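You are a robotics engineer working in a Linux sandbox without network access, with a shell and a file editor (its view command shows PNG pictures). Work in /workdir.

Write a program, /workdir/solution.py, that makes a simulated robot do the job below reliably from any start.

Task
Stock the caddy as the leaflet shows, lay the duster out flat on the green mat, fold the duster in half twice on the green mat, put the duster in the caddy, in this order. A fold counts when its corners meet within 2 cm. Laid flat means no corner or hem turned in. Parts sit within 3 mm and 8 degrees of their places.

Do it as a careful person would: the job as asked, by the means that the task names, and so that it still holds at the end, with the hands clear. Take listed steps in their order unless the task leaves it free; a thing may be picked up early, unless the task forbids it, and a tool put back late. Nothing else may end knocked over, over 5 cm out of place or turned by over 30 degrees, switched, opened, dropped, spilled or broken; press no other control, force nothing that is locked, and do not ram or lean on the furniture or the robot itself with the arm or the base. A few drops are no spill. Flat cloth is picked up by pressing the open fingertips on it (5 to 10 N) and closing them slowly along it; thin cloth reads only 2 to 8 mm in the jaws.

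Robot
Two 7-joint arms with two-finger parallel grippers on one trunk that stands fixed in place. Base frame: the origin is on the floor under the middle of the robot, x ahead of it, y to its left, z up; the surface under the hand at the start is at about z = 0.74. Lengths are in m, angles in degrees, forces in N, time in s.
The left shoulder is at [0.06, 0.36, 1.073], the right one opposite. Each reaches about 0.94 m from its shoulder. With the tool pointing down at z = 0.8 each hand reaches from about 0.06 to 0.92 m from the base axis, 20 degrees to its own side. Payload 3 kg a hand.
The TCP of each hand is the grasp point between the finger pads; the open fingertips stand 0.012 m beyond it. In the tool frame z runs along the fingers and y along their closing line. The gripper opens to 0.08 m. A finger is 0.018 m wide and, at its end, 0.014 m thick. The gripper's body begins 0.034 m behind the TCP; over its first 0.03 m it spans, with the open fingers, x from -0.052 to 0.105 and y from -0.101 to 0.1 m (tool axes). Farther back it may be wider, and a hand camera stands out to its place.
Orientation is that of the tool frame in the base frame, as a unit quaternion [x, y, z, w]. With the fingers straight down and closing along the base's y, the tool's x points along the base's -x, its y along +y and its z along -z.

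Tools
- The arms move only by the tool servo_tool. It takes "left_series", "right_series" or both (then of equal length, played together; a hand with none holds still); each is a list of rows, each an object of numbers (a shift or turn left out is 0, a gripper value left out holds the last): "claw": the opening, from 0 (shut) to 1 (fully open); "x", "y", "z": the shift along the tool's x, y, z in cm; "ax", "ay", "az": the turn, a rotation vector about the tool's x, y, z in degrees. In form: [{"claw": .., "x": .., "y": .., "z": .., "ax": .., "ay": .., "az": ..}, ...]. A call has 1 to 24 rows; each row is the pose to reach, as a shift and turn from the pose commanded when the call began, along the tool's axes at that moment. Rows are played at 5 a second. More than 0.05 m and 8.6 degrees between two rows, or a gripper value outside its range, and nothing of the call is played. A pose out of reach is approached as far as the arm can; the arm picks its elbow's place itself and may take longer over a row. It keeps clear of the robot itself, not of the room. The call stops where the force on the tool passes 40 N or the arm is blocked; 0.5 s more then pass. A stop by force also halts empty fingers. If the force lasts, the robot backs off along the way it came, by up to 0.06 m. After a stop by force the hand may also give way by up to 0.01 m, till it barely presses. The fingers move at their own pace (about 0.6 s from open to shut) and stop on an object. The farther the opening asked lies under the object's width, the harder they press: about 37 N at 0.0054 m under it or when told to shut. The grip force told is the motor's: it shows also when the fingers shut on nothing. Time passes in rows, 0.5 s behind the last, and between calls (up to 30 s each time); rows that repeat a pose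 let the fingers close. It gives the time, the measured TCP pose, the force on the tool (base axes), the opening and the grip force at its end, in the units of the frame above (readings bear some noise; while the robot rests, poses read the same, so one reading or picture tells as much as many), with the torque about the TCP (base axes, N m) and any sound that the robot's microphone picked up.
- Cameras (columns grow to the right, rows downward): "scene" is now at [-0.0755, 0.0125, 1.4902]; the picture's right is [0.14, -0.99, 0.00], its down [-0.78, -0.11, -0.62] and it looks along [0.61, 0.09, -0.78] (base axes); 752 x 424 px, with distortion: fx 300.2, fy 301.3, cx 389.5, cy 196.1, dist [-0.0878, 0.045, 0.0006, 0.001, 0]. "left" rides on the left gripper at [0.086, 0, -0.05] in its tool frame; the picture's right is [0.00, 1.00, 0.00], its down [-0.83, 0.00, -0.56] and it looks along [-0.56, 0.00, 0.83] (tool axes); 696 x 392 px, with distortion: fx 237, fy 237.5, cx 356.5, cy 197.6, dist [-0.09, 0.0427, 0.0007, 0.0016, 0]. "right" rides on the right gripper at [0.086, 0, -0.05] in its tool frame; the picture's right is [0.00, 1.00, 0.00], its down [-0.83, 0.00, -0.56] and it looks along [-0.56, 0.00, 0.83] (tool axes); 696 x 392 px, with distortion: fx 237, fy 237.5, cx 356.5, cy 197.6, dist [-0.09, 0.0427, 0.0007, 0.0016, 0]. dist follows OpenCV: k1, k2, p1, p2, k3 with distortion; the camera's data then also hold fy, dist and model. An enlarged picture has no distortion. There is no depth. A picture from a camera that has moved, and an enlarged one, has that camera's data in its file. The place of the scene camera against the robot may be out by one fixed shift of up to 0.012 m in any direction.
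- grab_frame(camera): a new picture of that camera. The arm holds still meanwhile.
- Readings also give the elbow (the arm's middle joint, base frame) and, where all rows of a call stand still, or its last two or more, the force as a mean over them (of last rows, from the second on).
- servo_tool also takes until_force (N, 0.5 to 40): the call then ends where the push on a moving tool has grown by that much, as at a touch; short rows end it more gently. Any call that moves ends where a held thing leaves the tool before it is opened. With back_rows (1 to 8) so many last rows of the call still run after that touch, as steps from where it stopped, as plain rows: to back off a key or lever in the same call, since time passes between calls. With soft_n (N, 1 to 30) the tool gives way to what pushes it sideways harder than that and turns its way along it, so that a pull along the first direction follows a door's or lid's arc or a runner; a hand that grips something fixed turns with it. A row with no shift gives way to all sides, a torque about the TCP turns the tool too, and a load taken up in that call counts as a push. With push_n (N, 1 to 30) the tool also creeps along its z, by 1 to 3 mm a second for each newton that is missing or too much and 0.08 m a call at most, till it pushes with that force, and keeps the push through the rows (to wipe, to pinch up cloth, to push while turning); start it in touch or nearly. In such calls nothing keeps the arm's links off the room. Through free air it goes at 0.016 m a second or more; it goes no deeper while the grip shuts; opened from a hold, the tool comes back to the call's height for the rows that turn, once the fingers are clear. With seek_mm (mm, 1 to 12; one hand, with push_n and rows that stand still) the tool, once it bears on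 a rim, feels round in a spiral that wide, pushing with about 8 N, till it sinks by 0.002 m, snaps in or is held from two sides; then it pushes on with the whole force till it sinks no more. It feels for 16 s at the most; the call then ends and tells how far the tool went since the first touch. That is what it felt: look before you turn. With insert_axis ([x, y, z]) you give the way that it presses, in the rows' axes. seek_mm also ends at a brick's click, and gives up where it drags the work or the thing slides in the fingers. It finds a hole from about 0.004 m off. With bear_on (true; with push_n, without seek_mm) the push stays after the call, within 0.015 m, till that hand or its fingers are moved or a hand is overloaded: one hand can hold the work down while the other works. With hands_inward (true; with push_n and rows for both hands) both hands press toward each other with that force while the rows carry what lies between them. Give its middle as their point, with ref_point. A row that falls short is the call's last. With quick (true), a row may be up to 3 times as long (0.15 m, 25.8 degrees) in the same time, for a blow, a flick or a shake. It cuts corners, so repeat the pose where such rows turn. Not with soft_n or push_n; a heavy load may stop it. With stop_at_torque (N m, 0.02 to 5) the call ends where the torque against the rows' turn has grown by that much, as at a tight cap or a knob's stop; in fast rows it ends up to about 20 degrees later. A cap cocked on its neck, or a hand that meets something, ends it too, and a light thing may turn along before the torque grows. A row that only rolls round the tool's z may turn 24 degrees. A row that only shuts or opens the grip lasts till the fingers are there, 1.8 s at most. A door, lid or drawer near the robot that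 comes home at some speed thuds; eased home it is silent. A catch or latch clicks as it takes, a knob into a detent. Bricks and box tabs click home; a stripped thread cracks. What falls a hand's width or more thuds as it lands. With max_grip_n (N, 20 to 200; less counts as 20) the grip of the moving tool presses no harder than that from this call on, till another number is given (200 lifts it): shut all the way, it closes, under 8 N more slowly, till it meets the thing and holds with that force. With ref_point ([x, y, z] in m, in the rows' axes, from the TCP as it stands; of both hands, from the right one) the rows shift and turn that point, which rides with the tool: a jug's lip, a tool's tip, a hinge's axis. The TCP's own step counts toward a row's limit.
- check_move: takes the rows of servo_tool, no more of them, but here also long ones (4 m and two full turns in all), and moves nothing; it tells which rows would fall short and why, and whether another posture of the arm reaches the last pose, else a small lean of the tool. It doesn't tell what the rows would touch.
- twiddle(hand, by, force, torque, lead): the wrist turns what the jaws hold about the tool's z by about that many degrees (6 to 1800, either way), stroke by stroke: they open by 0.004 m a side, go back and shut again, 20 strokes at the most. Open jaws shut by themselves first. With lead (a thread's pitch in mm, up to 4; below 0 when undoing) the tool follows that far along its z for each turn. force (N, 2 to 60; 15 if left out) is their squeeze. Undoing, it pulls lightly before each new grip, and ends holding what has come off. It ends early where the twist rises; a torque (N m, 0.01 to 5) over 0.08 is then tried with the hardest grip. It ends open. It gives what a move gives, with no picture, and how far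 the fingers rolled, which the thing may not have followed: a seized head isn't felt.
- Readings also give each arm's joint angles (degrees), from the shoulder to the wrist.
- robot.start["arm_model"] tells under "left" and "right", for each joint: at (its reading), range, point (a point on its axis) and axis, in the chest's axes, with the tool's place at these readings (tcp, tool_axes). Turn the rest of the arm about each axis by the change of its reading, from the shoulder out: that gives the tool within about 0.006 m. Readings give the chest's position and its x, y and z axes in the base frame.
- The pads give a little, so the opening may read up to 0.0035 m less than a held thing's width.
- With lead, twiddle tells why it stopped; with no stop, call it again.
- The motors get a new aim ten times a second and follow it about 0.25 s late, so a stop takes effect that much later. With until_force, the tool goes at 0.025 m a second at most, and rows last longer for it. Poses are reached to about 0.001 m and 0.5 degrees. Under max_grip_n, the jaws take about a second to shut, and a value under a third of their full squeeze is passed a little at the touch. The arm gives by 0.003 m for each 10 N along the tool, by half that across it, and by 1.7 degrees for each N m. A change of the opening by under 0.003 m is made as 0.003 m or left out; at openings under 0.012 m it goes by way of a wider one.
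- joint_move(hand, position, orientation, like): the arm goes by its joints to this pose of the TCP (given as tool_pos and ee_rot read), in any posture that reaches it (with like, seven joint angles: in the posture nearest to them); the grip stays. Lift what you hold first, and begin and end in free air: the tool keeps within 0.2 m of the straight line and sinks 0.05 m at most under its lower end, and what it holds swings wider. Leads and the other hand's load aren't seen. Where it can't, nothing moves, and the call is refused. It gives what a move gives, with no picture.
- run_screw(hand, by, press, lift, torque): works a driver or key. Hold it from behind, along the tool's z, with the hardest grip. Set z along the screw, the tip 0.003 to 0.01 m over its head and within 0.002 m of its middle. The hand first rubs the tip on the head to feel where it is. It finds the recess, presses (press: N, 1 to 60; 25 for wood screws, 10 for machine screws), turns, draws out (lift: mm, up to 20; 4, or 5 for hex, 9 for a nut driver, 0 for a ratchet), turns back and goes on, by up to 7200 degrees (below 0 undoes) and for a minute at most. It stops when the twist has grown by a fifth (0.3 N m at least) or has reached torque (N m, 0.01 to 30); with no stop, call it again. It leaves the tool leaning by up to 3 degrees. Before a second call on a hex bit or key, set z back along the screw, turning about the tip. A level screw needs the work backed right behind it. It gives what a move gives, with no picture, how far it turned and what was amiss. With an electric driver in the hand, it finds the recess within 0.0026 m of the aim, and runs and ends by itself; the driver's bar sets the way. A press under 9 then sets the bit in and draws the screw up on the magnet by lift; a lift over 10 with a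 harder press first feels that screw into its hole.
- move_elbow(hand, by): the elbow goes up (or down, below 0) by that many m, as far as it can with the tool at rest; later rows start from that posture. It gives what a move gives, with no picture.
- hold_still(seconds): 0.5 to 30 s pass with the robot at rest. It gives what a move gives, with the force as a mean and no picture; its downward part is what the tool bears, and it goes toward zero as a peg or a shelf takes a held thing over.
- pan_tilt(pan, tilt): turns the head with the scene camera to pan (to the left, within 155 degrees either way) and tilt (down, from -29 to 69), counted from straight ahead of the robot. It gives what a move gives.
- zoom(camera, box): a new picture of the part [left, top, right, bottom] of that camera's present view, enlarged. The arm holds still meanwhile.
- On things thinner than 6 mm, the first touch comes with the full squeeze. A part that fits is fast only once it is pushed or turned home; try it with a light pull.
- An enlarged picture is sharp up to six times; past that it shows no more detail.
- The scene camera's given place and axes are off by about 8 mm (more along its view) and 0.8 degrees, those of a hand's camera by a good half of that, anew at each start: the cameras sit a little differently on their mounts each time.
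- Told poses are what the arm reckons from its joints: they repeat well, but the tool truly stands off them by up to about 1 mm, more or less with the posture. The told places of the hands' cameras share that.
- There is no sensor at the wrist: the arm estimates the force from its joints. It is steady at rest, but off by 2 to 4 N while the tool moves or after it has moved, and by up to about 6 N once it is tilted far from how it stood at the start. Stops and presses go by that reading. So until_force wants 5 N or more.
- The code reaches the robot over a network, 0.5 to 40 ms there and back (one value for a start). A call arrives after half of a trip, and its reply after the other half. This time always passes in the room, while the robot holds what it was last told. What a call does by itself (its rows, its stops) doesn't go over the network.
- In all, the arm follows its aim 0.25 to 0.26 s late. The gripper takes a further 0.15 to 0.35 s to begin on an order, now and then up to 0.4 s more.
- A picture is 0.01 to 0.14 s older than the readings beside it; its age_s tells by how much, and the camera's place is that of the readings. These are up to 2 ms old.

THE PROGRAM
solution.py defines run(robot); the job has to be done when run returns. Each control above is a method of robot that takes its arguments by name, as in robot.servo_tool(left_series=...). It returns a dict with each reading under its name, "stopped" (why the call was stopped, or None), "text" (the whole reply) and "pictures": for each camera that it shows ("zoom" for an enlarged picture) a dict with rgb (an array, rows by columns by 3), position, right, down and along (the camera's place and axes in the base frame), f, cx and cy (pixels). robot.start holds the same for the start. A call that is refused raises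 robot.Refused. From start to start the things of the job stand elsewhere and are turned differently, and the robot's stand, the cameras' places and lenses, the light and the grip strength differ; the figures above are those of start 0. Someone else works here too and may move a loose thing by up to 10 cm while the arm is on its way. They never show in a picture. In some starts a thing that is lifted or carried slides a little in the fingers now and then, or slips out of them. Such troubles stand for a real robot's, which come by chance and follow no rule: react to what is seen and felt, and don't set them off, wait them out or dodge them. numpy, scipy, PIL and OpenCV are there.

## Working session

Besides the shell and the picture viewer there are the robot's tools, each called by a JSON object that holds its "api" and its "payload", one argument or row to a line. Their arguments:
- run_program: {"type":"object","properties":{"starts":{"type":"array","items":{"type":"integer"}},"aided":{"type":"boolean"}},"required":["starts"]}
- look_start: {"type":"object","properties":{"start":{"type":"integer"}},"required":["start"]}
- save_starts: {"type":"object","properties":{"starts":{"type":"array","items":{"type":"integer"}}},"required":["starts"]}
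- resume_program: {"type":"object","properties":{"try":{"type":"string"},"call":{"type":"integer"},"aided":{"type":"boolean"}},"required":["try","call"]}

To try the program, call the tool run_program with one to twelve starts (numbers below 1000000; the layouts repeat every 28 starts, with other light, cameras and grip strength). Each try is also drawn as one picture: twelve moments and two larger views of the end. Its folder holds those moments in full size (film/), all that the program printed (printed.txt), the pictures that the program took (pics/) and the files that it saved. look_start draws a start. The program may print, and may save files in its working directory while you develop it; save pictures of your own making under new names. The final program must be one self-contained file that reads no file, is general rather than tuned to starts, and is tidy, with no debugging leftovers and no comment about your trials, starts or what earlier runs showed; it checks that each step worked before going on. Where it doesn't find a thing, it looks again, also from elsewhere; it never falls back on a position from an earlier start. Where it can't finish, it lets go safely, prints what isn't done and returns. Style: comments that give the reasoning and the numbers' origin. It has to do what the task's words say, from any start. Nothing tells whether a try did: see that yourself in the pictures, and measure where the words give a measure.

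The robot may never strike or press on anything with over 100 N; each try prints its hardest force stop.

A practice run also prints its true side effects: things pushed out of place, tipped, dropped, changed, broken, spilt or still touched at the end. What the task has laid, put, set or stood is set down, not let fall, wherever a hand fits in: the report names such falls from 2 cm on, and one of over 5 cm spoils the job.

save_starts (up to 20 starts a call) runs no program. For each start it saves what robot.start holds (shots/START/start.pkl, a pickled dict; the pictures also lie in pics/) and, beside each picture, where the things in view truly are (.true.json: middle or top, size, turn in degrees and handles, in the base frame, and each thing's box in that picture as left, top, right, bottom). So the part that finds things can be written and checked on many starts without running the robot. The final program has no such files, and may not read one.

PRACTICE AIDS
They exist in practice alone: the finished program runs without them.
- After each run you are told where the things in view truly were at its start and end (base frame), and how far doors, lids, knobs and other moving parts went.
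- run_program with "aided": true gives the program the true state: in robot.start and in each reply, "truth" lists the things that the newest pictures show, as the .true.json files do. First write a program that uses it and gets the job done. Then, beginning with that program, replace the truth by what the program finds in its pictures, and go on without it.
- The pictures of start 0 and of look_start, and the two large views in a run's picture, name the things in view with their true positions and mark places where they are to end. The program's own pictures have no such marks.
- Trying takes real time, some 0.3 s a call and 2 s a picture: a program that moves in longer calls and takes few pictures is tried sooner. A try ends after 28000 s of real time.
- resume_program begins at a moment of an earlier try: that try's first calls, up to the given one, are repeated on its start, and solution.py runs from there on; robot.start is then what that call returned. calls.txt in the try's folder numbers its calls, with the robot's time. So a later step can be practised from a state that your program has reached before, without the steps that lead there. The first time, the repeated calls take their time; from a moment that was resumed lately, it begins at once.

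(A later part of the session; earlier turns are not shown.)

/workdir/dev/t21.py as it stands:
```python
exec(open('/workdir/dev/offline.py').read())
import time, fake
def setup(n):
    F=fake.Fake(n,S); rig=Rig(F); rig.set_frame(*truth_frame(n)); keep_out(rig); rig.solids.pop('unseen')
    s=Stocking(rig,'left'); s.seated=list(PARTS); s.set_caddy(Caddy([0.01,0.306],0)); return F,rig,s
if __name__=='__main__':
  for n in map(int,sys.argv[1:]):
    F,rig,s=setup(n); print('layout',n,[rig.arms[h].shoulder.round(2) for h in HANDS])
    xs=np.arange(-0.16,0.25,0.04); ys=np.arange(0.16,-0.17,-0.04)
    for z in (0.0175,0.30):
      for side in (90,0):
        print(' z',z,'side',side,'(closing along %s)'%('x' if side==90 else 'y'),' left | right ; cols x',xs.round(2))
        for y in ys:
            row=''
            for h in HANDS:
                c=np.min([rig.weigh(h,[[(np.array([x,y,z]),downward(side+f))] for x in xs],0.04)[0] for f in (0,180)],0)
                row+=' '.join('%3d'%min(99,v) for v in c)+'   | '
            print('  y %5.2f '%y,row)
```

```bash
cd /workdir && cat src/60_outline.py; cat dev/dbg.py dev/k0.py dev/k2.py dev/t20.py
```

```text
# ------------------------------------------------------------------------ seeing the duster

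def on_table(points, margin=0.0):
    return (np.asarray(points)[..., :2] > TABLE_EDGES + margin).all(-1)


def orange(view, points, caddy):
    """Which of the points show the duster's colour, and which show at all.

    The limit lies halfway between the duster and the mat or table. Wood is nearer to it in hue, so
    the test is stricter on the caddy's walls and on the benches."""
    shades, seen = view.colours(points, view.shades)
    red, green, blue = np.moveaxis(shades, -1, 0)
    wood = ~on_table(points) | caddy.walls(points, 0.012)
    return seen & (red - green > np.where(wood, 0.47, 0.22)) & (green - blue > np.where(wood, 0.3, 0.08)), seen


# A pointed place of the outline, the way from it into the cloth, and the chance that it is a corner.
Tip = namedtuple("Tip", "point inward chance")


class Shape:
    """The duster as seen from above: its outline, counter-clockwise and with a point every
    millimetre, and the tightest box round it."""

    def __init__(self, outline, whole, view):
        ring = outline if cv2.contourArea(outline.astype(np.float32), True) > 0 else outline[::-1]
        ring = ndimage.gaussian_filter1d(ring, 0.8, axis=0, mode="wrap")
        marks = np.cumsum(np.linalg.norm(ring - np.roll(ring, 1, 0), axis=1))
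        self.outline = np.stack([np.interp(np.arange(0, marks[-1], 0.001), marks, ring[:, i], period=marks[-1]) for i in (0, 1)], 1)
        self.whole, self.view = whole, view
        points = self.outline.astype(np.float32) * 1000
        moments = cv2.moments(points)
        self.area = moments["m00"] / 1e6
        self.middle = np.array([moments["m10"], moments["m01"]]) / moments["m00"] / 1000
        box = cv2.boxPoints(cv2.minAreaRect(points)).astype(float) / 1000
        self.box = np.array(sorted(box, key=lambda corner: heading(corner - box.mean(0))))
        # The points that lie farthest out towards the corners of the box.
        self.corners = np.array([self.farthest(unit(self.box[i] - self.box[i - 1]) + unit(self.box[i] - self.box[i - 3])) for i in range(4)])

    def farthest(self, direction):
        return self.outline[np.argmax(self.outline @ direction)]

    def nearest(self, point):
        return self.outline[np.argmin(np.linalg.norm(self.outline - point, axis=1))]

    def point(self, index):
        return self.outline[index % len(self.outline)]

    def bends(self, reach):
        """By how much the outline turns left at each point, over `reach` mm either way."""
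        a, b = self.outline - np.roll(self.outline, reach, 0), np.roll(self.outline, -reach, 0) - self.outline
        return np.degrees(np.arctan2(a[:, 0] * b[:, 1] - a[:, 1] * b[:, 0], (a * b).sum(1)))

    def signs(self, index, held):
        """What speaks for a corner of the duster at this point of the outline."""
        point = self.point(index)
        trailing = lately_held = 0.0
        if held is not None:
            chord = held[-1] - held[0]
            share = np.clip((self.outline - held[0]) @ chord / (chord @ chord + 1e-9), 0, 1)
            depths = np.linalg.norm(self.outline - held[0] - share[:, None] * chord, axis=1)
            trailing = math.exp((depths[index] - depths.max()) / 0.025)
            lately_held = math.exp(-np.linalg.norm(held - point, axis=1).min() / 0.04)
        far = np.clip((np.linalg.norm(self.outline - point, axis=1).max() - 0.28) / 0.05, 0, 1)
        square = math.exp(-sum(((self.bends(reach)[index] - 88) / 30) ** 2 for reach in (8, 25)) / 2)
        return np.array([1, trailing, lately_held, far, square])

    def tips(self, held):
        bends, tips = self.bends(12), []
        for index in np.flatnonzero((bends > 35) & (bends == ndimage.maximum_filter1d(bends, 25, mode="wrap"))):
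            inward = leftward(unit(self.point(index + 22) - self.point(index - 22)))
            tips.append(Tip(self.point(index), inward, 1 / (1 + math.exp(-self.signs(index, held) @ [-2.2, 3.2, 3.0, 1.5, 1.5]))))
        return tips

    def sides(self):
        """From each corner to the next."""
        return np.roll(self.corners, -1, 0) - self.corners


def shape_in(view, caddy, middle, half, step):
    """The largest orange patch within `half` of this place, if it is large enough to be the duster."""
    grid = level_grid(middle, half, MAT_TOP + 0.002, step)
    mask, seen = orange(view, grid, caddy)
    patch = next(blobs(ndimage.binary_opening(mask, iterations=2)), None)
    if patch is None or patch.sum() * step ** 2 < 0.004:
        return None
    patch = ndimage.binary_dilation(patch, iterations=3, mask=mask)   # gives the corners their tips back
    outline = max(cv2.findContours(patch.astype(np.uint8), cv2.RETR_EXTERNAL, cv2.CHAIN_APPROX_NONE)[0], key=len)[:, 0]
    whole = not (patch & ~ndimage.binary_erosion(seen, iterations=2)).any()
    return Shape(grid[outline[:, 1], outline[:, 0], :2], whole, view)


def find_duster(rig, caddy, expected):
    """Look straight down on the duster: where it is expected, and else all over the table."""
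    places = [expected, [0.12, 0], [0.3, 0], [0, 0.3], [0, -0.15], [0.2, 0.3]]
    for _ in range(9):
        if not places:
            break
        view = look_from(rig, HANDS, at(places.pop(0), 0), 0.42, opening=FULL_OPENING)
        shape = shape_in(view, caddy, [0.12, 0.1], [0.36, 0.5], 0.003)
        if shape and shape.whole:
            low, high = shape.outline.min(0) - 0.02, shape.outline.max(0) + 0.02
            enlarged = rig.zoom(view, [at(point + 0.02 * unit(point - shape.middle), 0) for point in shape.outline[::5]])
            return shape_in(enlarged, caddy, (low + high) / 2, (high - low) / 2, 0.001) or shape
        if shape:
            places.insert(0, shape.middle)
    raise Unfinished("the duster can't be found")

# ======================================================================= development only
import pickle, time
np.set_printoptions(precision=4, suppress=True, linewidth=200)
LOG = open("log.txt", "w", buffering=1)
T0 = time.time()
def log(*a): print(*a, file=LOG)
_call = Rig.call
def call(self, name, **k):
    r = _call(self, name, **k)
    self.n = getattr(self, "n", 0) + 1
    if r.get("truth"): self.truth = r["truth"]
    if r.get("stopped") or "short" in r.get("text", ""):
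        log("   call", self.n, name, "|", " ".join(l for l in r.get("text", r["stopped"]).split("\n") if not l.startswith(("left_", "right_", "t:", "chest", "head", "left joints", "right joints", "stops so")))[:150], [(h, (self.pose(h)[0] * 1000).round().tolist(), self.force(h).round().tolist()) for h in HANDS if h + "_series" in k])
    return r
Rig.call = call
VIEWS = []
_view = Rig.view
def view(self, camera, picture):
    v = _view(self, camera, picture)
    VIEWS.append(dict(camera=camera, picture=picture, origin=self.origin.copy(), axes=self.axes.copy(), mounts=dict(self.mounts), grey=self.greys[camera],
                      truth=getattr(self, "truth", None), last={k: x for k, x in self.last.items() if k not in ("pictures", "truth", "text")}, tag=getattr(self, "tag", "")))
    return v
Rig.view = view
def dump(): pickle.dump(VIEWS, open("views.pkl", "wb"))
def thing(rig, n):
    for t in getattr(rig, "truth", None) or []:
        if t["name"] == n: return t
def T(rig, p): return (np.array(p) - rig.origin) @ rig.axes
def corners(rig): return T(rig, thing(rig, "duster")["own_corners"])
def gaps(rig, tag):
    t = thing(rig, "duster")
    if t is None: return log(tag, "no truth")
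    K = corners(rig); log(tag, "open", t["lies_open"], "top %.3f" % (t["top_z"] - .74), (K * 1000).round().astype(int).tolist(), "gaps", [int(1000 * length(K[i] - K[j])) for i in range(4) for j in range(i)])
def state(rig, h, tag=""):
    L = rig.last; log(tag, "t", L["t"], "real %.0f" % (time.time() - T0), h, rig.pose(h)[0], "F", rig.force(h).round(1), "w", L[h + "_width"], "g", L[h + "_grip_force"], "q", L[h + "_joint angles"])
def resumed(robot, start):
    s0 = pickle.load(open("/workdir/shots/%d/start.pkl" % (start % 28), "rb"))
    if "arm_model" not in robot.start:
        r = robot.hold_still(seconds=0.5)
        class Wrap:
            def __getattr__(s, n): return getattr(robot, n)
        w = Wrap(); w.start = dict(r, arm_model=s0["arm_model"], pictures=s0["pictures"]); return w
    return robot
# cloth-only development: the caddy is not stocked, but the planner treats it as stocked
SHOTS = []
def tile(im, tag):
    s = min(300 / im.shape[1], 300 / im.shape[0]); im = cv2.resize(im, None, fx=s, fy=s, interpolation=cv2.INTER_AREA)
    cv2.putText(im, tag, (3, 14), 0, .45, (0, 0, 0), 3); cv2.putText(im, tag, (3, 14), 0, .45, (0, 255, 255), 1); SHOTS.append(im)
    cv2.imwrite("t%02d.jpg" % len(SHOTS), im); return im
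def marks(im, P, col, r=2, text=None):
    for k, p in enumerate(P):
        u = (int((0.25 - (p[1] - CEN[1]) ) * 600), int((0.25 - (p[0] - CEN[0])) * 600)); cv2.circle(im, u, r, col, -1 if r < 4 else 1)
        if text: cv2.putText(im, str(k), (u[0] + 4, u[1] - 3), 0, .4, col, 1)
CEN = [0.06, 0.0]
_shape_in = shape_in
LAST = {}
def shape_in(view, *a):
    LAST["view"] = view; return _shape_in(view, *a)
_look = Duster.look
def look(self, expected):
    rig = self.rig; rig.tag = "top"; s = _look(self, expected); rig.tag = ""; VIEWS[-1]["held"] = self.held
    CEN[:] = [0.05, 0.0] if s.middle[1] < 0.2 and s.middle[0] < 0.2 else s.middle
    rgb, seen = LAST["view"].colours(level_grid(CEN, 0.25, 0.004, 1 / 600)); im = np.ascontiguousarray((rgb * seen[..., None]).astype(np.uint8)[::-1, ::-1, ::-1])
    t = thing(rig, "duster"); LAST["K"] = corners(rig) if t else None
    if t: marks(im, corners(rig), (255, 0, 0), 2, True)
    log("%6.1f" % rig.last["t"], "call", rig.n, "LOOK area %.3f" % (s.area / SIDE ** 2), "mid", (s.middle * 1000).round(), "sides", (np.linalg.norm(s.sides(), axis=1) * 1000).round(), "short", (np.linalg.norm(s.corners - s.box, axis=1) * 1000).round(), "real %.0f" % (time.time() - T0))
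    gaps(rig, "        truth")
    LAST["im"] = tile(im, "%d c%d a%.2f o%s" % (len(SHOTS) + 1, rig.n, s.area / SIDE ** 2, t and t["lies_open"])); return s
Duster.look = look
_take = Duster.take
def take(self, grips, hands):
    for g, (h, _, _) in zip(grips, hands): marks(LAST["im"], [g.point], (0, 0, 255) if h == "right" else (0, 255, 0), 5)
    cv2.imwrite("t%02d.jpg" % len(SHOTS), LAST["im"])
    r = _take(self, grips, hands); rig = self.rig
    log("%6.1f" % rig.last["t"], "call", rig.n, "take", r, [(h, (g.point * 1000).round().tolist(), "slide" if g.slide else "tip", round(rig.opening(h) * 1000, 1)) for g, (h, _, _) in zip(grips, hands)]); return r
Duster.take = take
_pl = Duster.plan_lay
def pl(self, grips, outcome, span):
    t = time.process_time(); r = _pl(self, grips, outcome, span)
    if r[0] < 1e9 or len(grips) == 2: log("        plan", len(grips), "span %.3f->%.3f" % (length(grips[0].point - grips[-1].point), span), "KITE" if outcome is KITE else "TRI" if outcome is TRIANGLE else "SQUARE", "cost %.1f" % r[0], r[1] and (r[1][0], r[1][2].round(3).tolist(), round(float(r[1][3]), 1)), "cpu %.1f" % (time.process_time() - t))
    return r
Duster.plan_lay = pl
_pf = Duster.plan_fold
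def pf(self, *a):
    r = _pf(self, *a); log("        plan fold cost %.1f" % r[0], r[1]); return r
Duster.plan_fold = pf
_lg = Duster.let_go
def lg(self, strokes, *a):
    log("        let go", "span %.3f" % length(self.rig.pose("left")[0] - self.rig.pose("right")[0]) if len(strokes) == 2 else "", [(h, round(self.rig.opening(h) * 1000, 1), (self.rig.pose(h)[0] * 1000).round().tolist()) for h in strokes]); return _lg(self, strokes, *a)
Duster.let_go = lg
_pinch = Duster.pinch
def pinch(self, hand, grip, low):
    r = _pinch(self, hand, grip, low); rig = self.rig
    log("        pinch", hand, r, "w %.1f z %.1f" % (1000 * rig.opening(hand), 1000 * rig.pose(hand)[0][2]), "F", rig.force(hand).round(), "open %.0f" % (1000 * grip.opening)); return r
Duster.pinch = pinch
def cloth_setup(robot):
    rig = Rig(robot); find_table(rig)
    hand = min(HANDS, key=lambda h: length(rig.arms[h].shoulder[:2] - [0.05, 0.33])); rig.park(other(hand))
    views = calibrate(rig, hand, True); log("fine", rig.origin, heading(rig.axes[:, 0]), rig.mounts[hand])
    s = Stocking(rig, hand); s.seated = list(PARTS); s.set_caddy(caddy_in(views) or Caddy([0.01, 0.306], 0)); v = look_from(rig, [hand], [0.15, 0.3, 0], 0.42); lf = leaflet_in(views + [v]); log("leaflet", lf and lf.centre); rig.solids["leaflet"] = lf or rig.solids["leaflet"]
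    rig.solids["unseen"] = block([0.15, 0.47], [0.2, 0.56], 0.1)
    rig.park(hand); calibrate(rig, other(hand), False); log("second", rig.mounts[other(hand)])
    pickle.dump(dict(origin=rig.origin, axes=rig.axes, mounts=rig.mounts, greys=rig.greys, caddy=(s.caddy.middle, s.caddy.turn), leaflet=vars(rig.solids['leaflet']), hand=hand, start={k: v for k, v in robot.start.items() if k != "pictures"}), open("setup.pkl", "wb"))
    return rig, s
def cloth_resume(robot, run):
    d = pickle.load(open("/workdir/runs/%s/setup.pkl" % run, "rb")); r = robot.hold_still(seconds=0.5)
    class Wrap:
        def __getattr__(s, n): return getattr(robot, n)
    w = Wrap(); w.start = dict(r, arm_model=d["start"]["arm_model"]); rig = Rig(w); rig.n = 1
    rig.set_frame(d["origin"], d["axes"]); rig.mounts, rig.greys = d["mounts"], d["greys"]; keep_out(rig)
    s = Stocking(rig, d["hand"]); s.seated = list(PARTS); s.set_caddy(Caddy(*d["caddy"])); rig.solids["unseen"] = block([0.15, 0.47], [0.2, 0.56], 0.1)
    rig.solids["leaflet"] = Solid(**d["leaflet"]); pickle.dump(d, open("setup.pkl", "wb"))
    return rig, s
_tips = Shape.tips
def tips(self, held):
    out = _tips(self, held); K = LAST["K"]
    if K is not None: log("        tips", [((t.point * 1000).round().astype(int).tolist(), round(float(t.chance), 2), "c%d:%d" % (np.argmin(np.linalg.norm(K[:, :2] - t.point, axis=1)), 1000 * np.linalg.norm(K[:, :2] - t.point, axis=1).min())) for t in sorted(out, key=lambda t: -t.chance)[:5]])
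    return out
Shape.tips = tips
_c3 = Rig.call
def c3(self, name, **k):
    if name == "joint_move": q0 = self.last[k["hand"] + "_joint angles"]
    r = _c3(self, name, **k)
    if name == "joint_move": log("        joint_move", k["hand"], q0, "->", self.last[k["hand"] + "_joint angles"], r.get("stopped"))
    return r
Rig.call = c3
def run(robot):
    try:
        rig, s = cloth_setup(robot); d = Duster(rig, s); d.look([0.28, -0.02])
        for _ in range(9):
            if d.lies_flat(): break
            d.spread()
        if d.lies_flat():
            log("FLAT"); d.fold_first(); log("FOLD1"); d.fold_second(); log("FOLD2")
    except Unfinished as e: log("UNFINISHED", e); print(e)
    finally: dump(); log("real %.0f" % (time.time() - T0))
exec(open('/workdir/dev/t21.py').read().split("if __name__")[0])
LEAF={0:(.278,-2),2:(.236,-5),8:(.222,-3),7:(.264,-1),14:(.266,0),15:(.28,-3),23:(.262,-1),4:(.276,-1),22:(.236,-3),19:(.23,4),1:(.238,3),3:(.248,0)}
def poly(P):
    P=np.array(P,float); return Shape(np.concatenate([np.linspace(P[i-1],P[i],int(length(P[i]-P[i-1])*1000),endpoint=False) for i in range(len(P))]),True,None)
def setup2(n):
    F,rig,s=setup(n); x,t=LEAF[n]; axes=spin(t)@spin(20,[0,1,0])
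    rig.solids['leaflet']=Solid([x,0.29,0]+axes@[0.03,0,0.142],[0.03,0.24,0.145],axes); return F,rig,s
for n in map(int,sys.argv[1:]):
    F,rig,s=setup2(n); d=Duster(rig,s)
    d.look=lambda e: None; d.unmoved=lambda *a: True; d.has_cloth=lambda h: True
    _c=d.plan_lay; LAST=[None]; rig.n=0; os.chdir('/tmp')
    if hasattr(S,'LAST'): S.LAST.update(im=np.zeros((300,300,3),np.uint8),K=np.random.rand(4,3))
    def ch(g,o,sp):
        t=time.time(); r=_c(g,o,sp); LAST[0]=r[1] or LAST[0]
        print('   plan',o.hang,'cost %.1f'%r[0],r[1] and (r[1][0],r[1][2].round(3).tolist(),round(float(r[1][3]),1)),[(h,(path[0][0][:2]*1000).round().tolist(),round(heading(path[0][1][:,0])),(path[-2][0][:2]*1000).round().tolist()) for h,path,q in r[2] or []],'%.1fs'%(time.time()-t)); return r
    d.plan_lay=ch; print(n)
    _f=d.plan_fold
    def pf(*a):
        r=_f(*a); print('   fold cost %.1f'%r[0],[(h,(path[0][0][:2]*1000).round().tolist(),round(heading(path[0][1][:,0])),(path[-2][0][:2]*1000).round().tolist()) for h,path,q in r[2]]); return r
    d.plan_fold=pf
    def put(P): P=np.array(P)@np.array([way(LAST[0][0]),way(LAST[0][0]+90)])+LAST[0][1]; d.shape=poly(P)
    try:
        SQ=np.array(SQUARE.outline)[[0,1,3,2]]
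        d.shape=poly([[.2,-.02],[.25,-.1],[.38,-.08],[.33,.04]]); d.spread()
        put([(0.023, 0), (-0.1,0.03),(-0.25, 0.07), (-0.325, 0), (-0.26, -0.06)]); d.spread()
        put([(0,-.175),(0,.175),(-.175,0)]); d.spread()
        put(SQ); d.spread(); put(SQ); print('  sq',d.lies_flat()); d.fold_first()
        put(np.maximum(SQ,[HOLD-SIDE/2,-1])); d.fold_second(); print('  t',F.t,F.short[:5])
    except Unfinished as e: print(e)
```

```bash
cd /workdir && cat src/65_duster.py
```

```text
# ---------------------------------------------------------------------- handling the duster

# The fingers close along `inward` and end at `point`. With `slide`, the outer finger starts on the
# mat and sweeps the hem up against the inner one, so that the hem stands between the pads and falls
# out flat when they open. `tilt` lowers the outer finger, so that it gets under the hem.
Grip = namedtuple("Grip", "point inward opening slide tilt", defaults=(0.0, 0.0))

HOLD = 0.02       # how much of a hem is taken between the pads
INSET = 0.016     # from a corner to the middle of the fingers: their half width and nearly as much to spare
SKIM = 0.0175     # the TCP's height at which the fingertips pass just over one layer on the mat
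HEM_SPAN = SIDE - 2 * INSET
DIAGONAL_SPAN = math.sqrt(2) * HEM_SPAN

# How the duster lies down from one corner, from opposite ones and from both ends of a hem: how far
# it hangs, how far apart the hands are, its outline, and the pairs of grips (place, inward) that may
# follow. Places count from between the hands, along the way of laying and across it.
Outcome = namedtuple("Outcome", "hang span outline sequels")
KITE = Outcome(0.33, 0.0, [(0.03, -0.02), (0.03, 0.02), (-0.2, 0.08), (-0.33, 0), (-0.2, -0.08)],
               [[((0, 0), (-1, 0)), ((-DIAGONAL_SPAN, 0), (1, 0))]])
TRIANGLE = Outcome(0.19, DIAGONAL_SPAN, [(0.015, -0.18), (0.015, 0.18), (-0.19, 0.03), (-0.19, -0.03)],
                   [[((0, side * DIAGONAL_SPAN / 2), (0, -side)), ((-DIAGONAL_SPAN / 2, 0), (1, 0))] for side in (-1, 1)])
SQUARE = Outcome(SIDE - HOLD, HEM_SPAN, [(x, y) for x in (HOLD, HOLD - SIDE) for y in (-SIDE / 2, SIDE / 2)],
                 [[((2 * HOLD - SIDE, side * HEM_SPAN / 2), (1, 0)) for side in (-1, 1)]])


def hem_grip(edge, inward, hold=HOLD, tilt=1.5):
    opening = hold + 0.008
    return Grip(edge + hold * inward, inward, opening, opening / 2, tilt)


def tip_grips(tip, extra):
    """Ways of taking a tip, the best first: from the front, from half the side, and across it."""
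    point = tip.point + (math.sqrt(2) * INSET + extra) * tip.inward
    grips = [hem_grip(point - hold * inward, inward, hold) for hold, inward in
             ((math.sqrt(2) * INSET + extra, tip.inward), *((HOLD + extra, way(heading(tip.inward) + off)) for off in (-45, 45)))]
    return grips + [Grip(point, leftward(tip.inward), 0.036)]


def closer(paths, slack):
    """The paths of two hands, brought nearer to each other by `slack`; that of one hand as it is."""
    if len(paths) == 1:
        return paths
    return {hand: [(p + slack / 2 * unit(q - p), R) for (p, R), (q, _) in zip(paths[hand], paths[other(hand)])] for hand in paths}


def stations(grip, points=()):
    """Waypoints (x, y, z, heading of the camera's side) that begin where the fingers come down."""
    points = [(grip.point - grip.slide * grip.inward, SKIM, 0), *points]
    return [(*xy, z, heading(grip.inward) + 90 + turn) for xy, z, turn in points]


def laying(outcome, widest):
    """The hands' way from on high to the stroke after letting go: (distance before the end, height, span).

    They come down a little less steeply than the cloth is paid out, which drags its far end by some
    0.05 and so pulls it straight. The stroke follows the fingers' closing line."""
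    hang, span = outcome.hang, outcome.span
    top, low = max(hang + 0.045, 0.31), SKIM if outcome is SQUARE else SKIM + 0.003
    return [(hang + 0.05, top, widest), (hang + 0.05, hang + 0.03, span), (hang + 0.01, hang, span), (0.045, low + 0.018, span),
            (0.02, low, span), (0, low, span), (0, low, span + 0.04) if outcome is TRIANGLE else (-0.025, low, span)]


class Duster:
    """Lays the duster out, folds it and puts it away, looking at it anew after every move."""

    LIMIT = 7   # the highest cost that is taken on: some 4 mm are then left to the nearest thing

    def __init__(self, rig, stocking):
        self.rig, self.stocking = rig, stocking
        self.shape, self.places = None, {}
        self.misses = 0      # pinches in a row that have come up empty
        self.held = None     # where the hands let go of it last

    def look(self, expected):
        self.shape = find_duster(self.rig, self.stocking.caddy, expected)
        return self.shape

    # Choosing hands and ways.

    def rate(self, options):
        """The cost of each option, which has waypoints for one grip or for two, with the hands that
        suit it best; and for each of its grips that hand, its poses and its first posture."""
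        rig, options, weighed = self.rig, np.array(options), {}
        count = options.shape[1]
        for hand, j, flip in itertools.product(HANDS, range(count), (0, 180)):
            paths = [[(station[:3], downward(station[3] + flip)) for station in option[j]] for option in options]
            weighed[hand, j, flip] = (paths, *rig.weigh(hand, paths, 0.04))
        least, picks = np.full(len(options), np.inf), [None] * len(options)
        for hands, flips in itertools.product(itertools.permutations(HANDS, count), itertools.product((0, 180), repeat=count)):
            paths, costs, postures = zip(*(weighed[key] for key in zip(hands, range(count), flips)))
            if count == 2:
                gaps = arms_apart(*(rig.arms[hand].balls(q.reshape(-1, 7)) for hand, q in zip(hands, postures)))
                costs += (10 * np.maximum(0, 1.6 - gaps.reshape(len(options), -1).min(1) / 0.03) ** 2,)
            cost = 0.8 * np.max(costs, 0) + 0.2 * np.sum(costs, 0)
            for i in np.flatnonzero(cost < least):
                least[i], picks[i] = cost[i], [(hand, path[i], q[i, 0]) for hand, path, q in zip(hands, paths, postures)]
        return least, picks

    def free(self, points):
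        """Whether cloth can lie at all of these places."""
        points = np.array([at(point, 0.01) for point in points])
        return on_table(points, 0.012).all() and all(solid.distance(points).min() > 0.01 for solid in self.rig.solids.values())

    def places_for(self, outcome):
        """Where the duster can be laid down with this outcome, as (heading, end of the hands' way,
        middle, penalty), the best few for each heading. The penalty tells how hard the grips would be
        that are to follow, and grows a little with the distance from the mat's middle."""
        if outcome.hang not in self.places:
            if outcome is SQUARE:
                directions = [axis + off for axis in range(0, 360, 90) for off in (0, -6, 6, -12, 12)]
                centres = level_grid([0, 0], [0.027, 0.036], 0, 0.009)
            else:
                directions, centres = range(0, 360, 15), level_grid([0.02, 0], [0.08, 0.06], 0, 0.02)
            outline, places, sequels = np.array(outcome.outline), [], []
            for direction, centre in itertools.product(directions, centres[..., :2].reshape(-1, 2)):
                axes = np.array([way(direction), way(direction + 90)])
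                end = centre - (outline.min(0) + outline.max(0)) / 2 @ axes
                points = end + outline @ axes
                if (np.abs(points) < MAT_HALF - 0.007).all() if outcome is SQUARE else self.free([*points, *points - 0.04 * axes[0]]):
                    places.append((direction, end, centre))
                    sequels += [[stations(Grip(end + point @ axes, inward @ axes, 0)) for point, inward in pair] for pair in outcome.sequels]
            costs = np.minimum(self.rate(sequels)[0], 20).reshape(len(places), -1)
            places = [(*place, (cost.min() + cost.mean()) / 2 + 10 * length(place[2])) for place, cost in zip(places, costs)]
            self.places[outcome.hang] = [place for _, group in itertools.groupby(places, lambda place: place[0])
                                         for place in sorted(group, key=lambda place: place[3])[:12 if outcome is SQUARE else 5]]
        return self.places[outcome.hang]

    def plan_lay(self, grips, outcome, widest):
        """The cost, place and hands for laying the duster down once it hangs from these grips."""
        middle, chord = np.mean([grip.point for grip in grips], 0), grips[-1].point - grips[0].point
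        # On the way up the hands turn, so that the cloth leaves them without a twist: their closing
        # line comes to lie along a diagonal, but across a hem.
        if outcome is KITE:
            across, twists = heading(grips[0].inward) + 90, [0]
        elif outcome is TRIANGLE:
            across, twists = heading(chord), [wrap(heading(chord) - heading(grip.inward), 180) for grip in grips]
        else:
            inward = leftward(chord) * np.sign(leftward(chord) @ (grips[0].inward + grips[1].inward))
            across, twists = heading(chord), [wrap(heading(inward) - heading(grip.inward), 180) for grip in grips]
        options, penalties, places = [], [], []
        for place, half_turn in itertools.product(self.places_for(outcome), (90, -90)):
            direction, end, _, penalty = place
            turn = wrap(direction + half_turn - across)
            if abs(turn) < 135:
                steps = [(end - before * way(direction), z, span, 1) for before, z, span in laying(outcome, widest)]
                top, height = steps[0][:2]
                steps[:0] = [(middle + (top - middle) * share, height * rise, length(chord), share) for share, rise in ((0.1, 0.4), (0.5, 0.85), (1, 1))]
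                options.append([stations(grip, [(xy + side * span / 2 * way(across + share * turn), z, share * (turn + twist))
                                                for xy, z, span, share in steps]) for grip, twist, side in zip(grips, twists, (-1, 1))])
                penalties.append(penalty + 0.005 * abs(turn))
                places.append(place)
        costs, picks = self.rate(options)
        i = np.argmin(costs + penalties + 100 * (costs > self.LIMIT))
        return costs[i], places[i], picks[i]

    # Pinching and letting go.

    def has_cloth(self, hand):
        """One layer reads 1.5 mm, and empty jaws read nil."""
        return 0.0006 < self.rig.opening(hand) < 0.02

    def pinch(self, hand, grip, low):
        """Press the open fingertips on the cloth and close them slowly. The arm gives by 3 mm for
        10 N, so it is sent some 2 mm deeper than the cloth lies."""
        rig = self.rig
        touched = rig.glide({hand: [low]}, 0.02, ease=1, until_force=8)
        p, R = rig.pose(hand)
        p, slide = p - (0.0025 if touched else 0.0037) * UP, at(grip.slide * grip.inward, 0)
        rows = [(p, R, grip.opening)] * 3 + [(p + slide * k / 3, R, grip.opening) for k in (1, 2, 3) if grip.slide]
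        rows += [(p + slide, R, grip.opening * k / 5) for k in (4, 3, 2, 1, 0, 0, 0, 0)]
        rig.play({hand: rows})
        rig.set_opening([hand], 0, 3)
        return self.has_cloth(hand)

    def take(self, grips, hands):
        """Bring the hands over their grips and pinch the duster. If it has been moved, they stay empty."""
        rig, low = self.rig, {}
        for grip, (hand, path, _) in zip(grips, hands):
            rise = (grip.opening / 2 + 0.014) * math.sin(math.radians(grip.tilt))
            low[hand] = path[0][0] + rise * UP, spin(-grip.tilt, at(leftward(grip.inward), 0)) @ path[0][1]
        # Each hand comes in by itself, well apart from the other; the last stretch they go together.
        middle = np.mean([p for p, _ in low.values()], 0)
        for grip, (hand, _, posture) in list(zip(grips, hands)) * 2:
            goal = low[hand][0] + (0.04 * unit(low[hand][0] - middle) if len(grips) == 2 else 0) + 0.11 * UP, low[hand][1]
            if not rig.reached(hand, goal, 0.03):
                rig.travel(hand, goal, posture, opening=grip.opening)
        rig.glide({hand: [(p + 0.065 * UP, R)] for hand, (p, R) in low.items()}, 0.15)
        if not all(rig.reached(hand, (p + 0.065 * UP, R)) for hand, (p, R) in low.items()):
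            self.misses += 1
            return False
        rig.glide({hand: [(p + 0.015 * UP, R)] for hand, (p, R) in low.items()}, 0.1, ease=1)
        if all(self.pinch(hand, grip, low[hand]) for hand, grip in zip(low, grips)) and all(map(self.has_cloth, low)):
            self.misses = 0
            return True
        self.misses += 1
        self.let_go({hand: [] for hand in low})
        return False

    def let_go(self, strokes, opening=0.03):
        """Open, stroke the hem down flat with the back finger, and rise."""
        rig = self.rig
        rig.set_opening(strokes, opening)
        ends = {hand: ([rig.pose(hand)] + stroke)[-1] for hand, stroke in strokes.items()}
        rig.glide({hand: [(p, R), (p + 0.03 * UP, R)] for hand, (p, R) in ends.items()}, 0.06, ease=1)
        rig.glide({hand: [(at(p, max(p[2] + 0.04, 0.12)), R)] for hand, (p, R) in ends.items()}, 0.15)

    # Laying it out.

    def lay(self, choices, outcome, widest=0.0):
        """Lift the duster by the first of these sets of grips that comes easily, draw them apart
        till it is taut, and lay it down in one drawn-out move. False if the arms can't do that."""
        rig = self.rig
        costs = self.rate([[stations(grip) for grip in grips] for grips in choices])[0]
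        best = np.argmin(costs + 0.5 * np.arange(len(costs)) + 100 * (costs > self.LIMIT))
        if costs[best] > self.LIMIT:
            return False
        cost, place, hands = self.plan_lay(choices[best], outcome, widest)
        if cost > self.LIMIT:
            return False
        if not self.take(choices[best], hands):
            self.look(self.shape.middle)
            return True

        def stretch(first, last, slack=0.0):
            return closer({hand: path[first:last] for hand, path, _ in hands}, slack)

        rig.glide(stretch(1, 4), 0.15, ease=4, rest=4)
        slack = 0.0
        if len(hands) == 2:
            rig.glide(stretch(4, 5), 0.012, ease=1, until_force=5)
            slack = max(0.0, outcome.span - length(rig.pose("left")[0] - rig.pose("right")[0]))
        rig.glide(stretch(5, -1, slack), 0.11, ease=3)
        self.held = np.array([rig.pose(hand)[0][:2] for hand, _, _ in hands])
        self.let_go(stretch(-1, None, slack))
        self.look(place[2])
        return True

    def lay_by_hem(self):
        """Lay a duster that lies nearly open down anew, from its soundest hem."""
        shape, choices = self.shape, []
        sides, short = shape.sides(), np.linalg.norm(shape.corners - shape.box, axis=1)
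        for k in range(4):
            along, middle = unit(sides[k]), shape.corners[k] + sides[k] / 2
            doubt = abs(length(sides[k]) - SIDE) + short[k] + short[k - 3]
            if self.held is not None:
                doubt += 0.03 * (length(middle - self.held.mean(0)) < 0.2)
            edges = [shape.nearest(shape.corners[i] + sign * INSET * along) for i, sign in ((k, 1), (k - 3, -1))]
            choices.append((doubt, k, [hem_grip(edge, leftward(along), HOLD + 0.004 * min(self.misses, 3)) for edge in edges]))
        return any(self.lay([grips], SQUARE, HEM_SPAN + 0.002) for _, _, grips in sorted(choices))

    def spread(self):
        """One move towards laying the duster flat.

        However it is held, its lowest point is a corner, and that is laid down first. Hung from a
        corner it lies down as a kite; drawn taut between the kite's ends, as a triangle; and drawn
        taut between the triangle's apex and one of its ends, which are the ends of a hem, as a square."""
        if self.shape.area > 0.75 * SIDE ** 2 and self.misses < 4 and self.lay_by_hem():
            return
        tips, extra = self.shape.tips(self.held), 0.005 * (self.misses % 3)
        moves = [(0.1 * (0.5 + tip.chance), [tip], KITE) for tip in tips]
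        for a, b in itertools.combinations(tips, 2):
            apart = length(a.point - b.point)
            if apart > SIDE + 0.015:
                moves.append((0.25 * (a.chance * b.chance + max(a.chance, b.chance)), [a, b], TRIANGLE))
            elif apart > 0.16:
                moves.append((a.chance * b.chance * min(1, (apart / 0.21) ** 2), [a, b], SQUARE))
        moves.sort(key=lambda move: -move[0])
        for _, chosen, outcome in moves[self.misses // 3:]:
            ways = sorted(itertools.product(range(4), repeat=len(chosen)), key=sum)
            grips = [tip_grips(tip, extra) for tip in chosen]
            if self.lay([[options[i] for options, i in zip(grips, picked)] for picked in ways], outcome, 0.0 if outcome is KITE else DIAGONAL_SPAN + 0.015):
                return
        raise Unfinished("the duster lies out of reach")

    def lies_flat(self):
        shape = self.shape
        return (shape.area > 0.93 * SIDE ** 2 and (np.linalg.norm(shape.corners - shape.box, axis=1) < 0.014).all()
                and (np.abs(shape.outline) < MAT_HALF).all())

    # Folding it.

    def plan_fold(self, choices, end):
        """Each choice is a list of grips with the places where they are to end, and a penalty."""
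        options = []
        for moves, _ in choices:
            # An arch a third as high as it is long keeps the carried half slack, so the other stays put.
            arch = [(0.06, 0.035), (0.3, 0.075), (0.5, 0.085), (0.7, 0.07), (0.94, end + 0.013), (1, end)]
            options.append([stations(grip, [(grip.point + (goal - grip.point) * share, z, 0) for share, z in arch]
                                     + [(goal + 0.03 * unit(goal - grip.point), end, 0)]) for grip, goal in moves])
        costs, picks = self.rate(options)
        i = np.argmin(costs + [penalty for _, penalty in choices] + 100 * (costs > self.LIMIT + 2))
        return costs[i], i, picks[i]

    def fold(self, choices, end):
        cost, i, hands = self.plan_fold(choices, end)
        if cost > self.LIMIT + 2:
            return False
        if self.take([grip for grip, _ in choices[i][0]], hands):
            self.rig.glide({hand: path[1:-1] for hand, path, _ in hands}, 0.1, ease=4)
            self.let_go({hand: path[-1:] for hand, path, _ in hands}, 0.04)
        self.look(self.shape.middle)
        return True

    def fold_first(self):
        """Both hands carry one hem over onto the one across from it."""
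        corners, sides, choices = self.shape.corners, self.shape.sides(), []
        for k in range(4):
            along, goal_along = unit(sides[k]), -unit(sides[k - 2])
            moves = [(hem_grip(corners[i] + sign * INSET * along, leftward(along), tilt=1.0),
                      corners[j] + sign * INSET * goal_along - HOLD * leftward(goal_along)) for i, j, sign in ((k, k - 1, 1), (k - 3, k - 2, -1))]
            # The hands keep their distance, and share out any difference in the lengths of the two hems.
            slack = (length(sides[k - 2]) - length(sides[k])) / 2 * goal_along
            moves = [(grip, goal + sign * slack) for (grip, goal), sign in zip(moves, (1, -1))]
            choices.append((moves, 0 if self.held is None else 2 - 8 * length(corners[k] + sides[k] / 2 - self.held.mean(0))))
        return self.fold(choices, SKIM + 0.0015)

    def fold_second(self):
        """One hand carries a short edge, both layers of it, over onto the other."""
        corners, sides, choices = self.shape.corners, self.shape.sides(), []
        for k in np.argsort(np.linalg.norm(sides, axis=1))[:2]:
            inward, outward = leftward(unit(sides[k])), -leftward(unit(sides[k - 2]))
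            grip = hem_grip(corners[k] + sides[k] / 2, inward, 0.023, 2.5)
            choices.append(([(grip, corners[k - 2] + sides[k - 2] / 2 - 0.023 * outward)], 1 + inward[1]))
        return self.fold(choices, SKIM + 0.0035)
```

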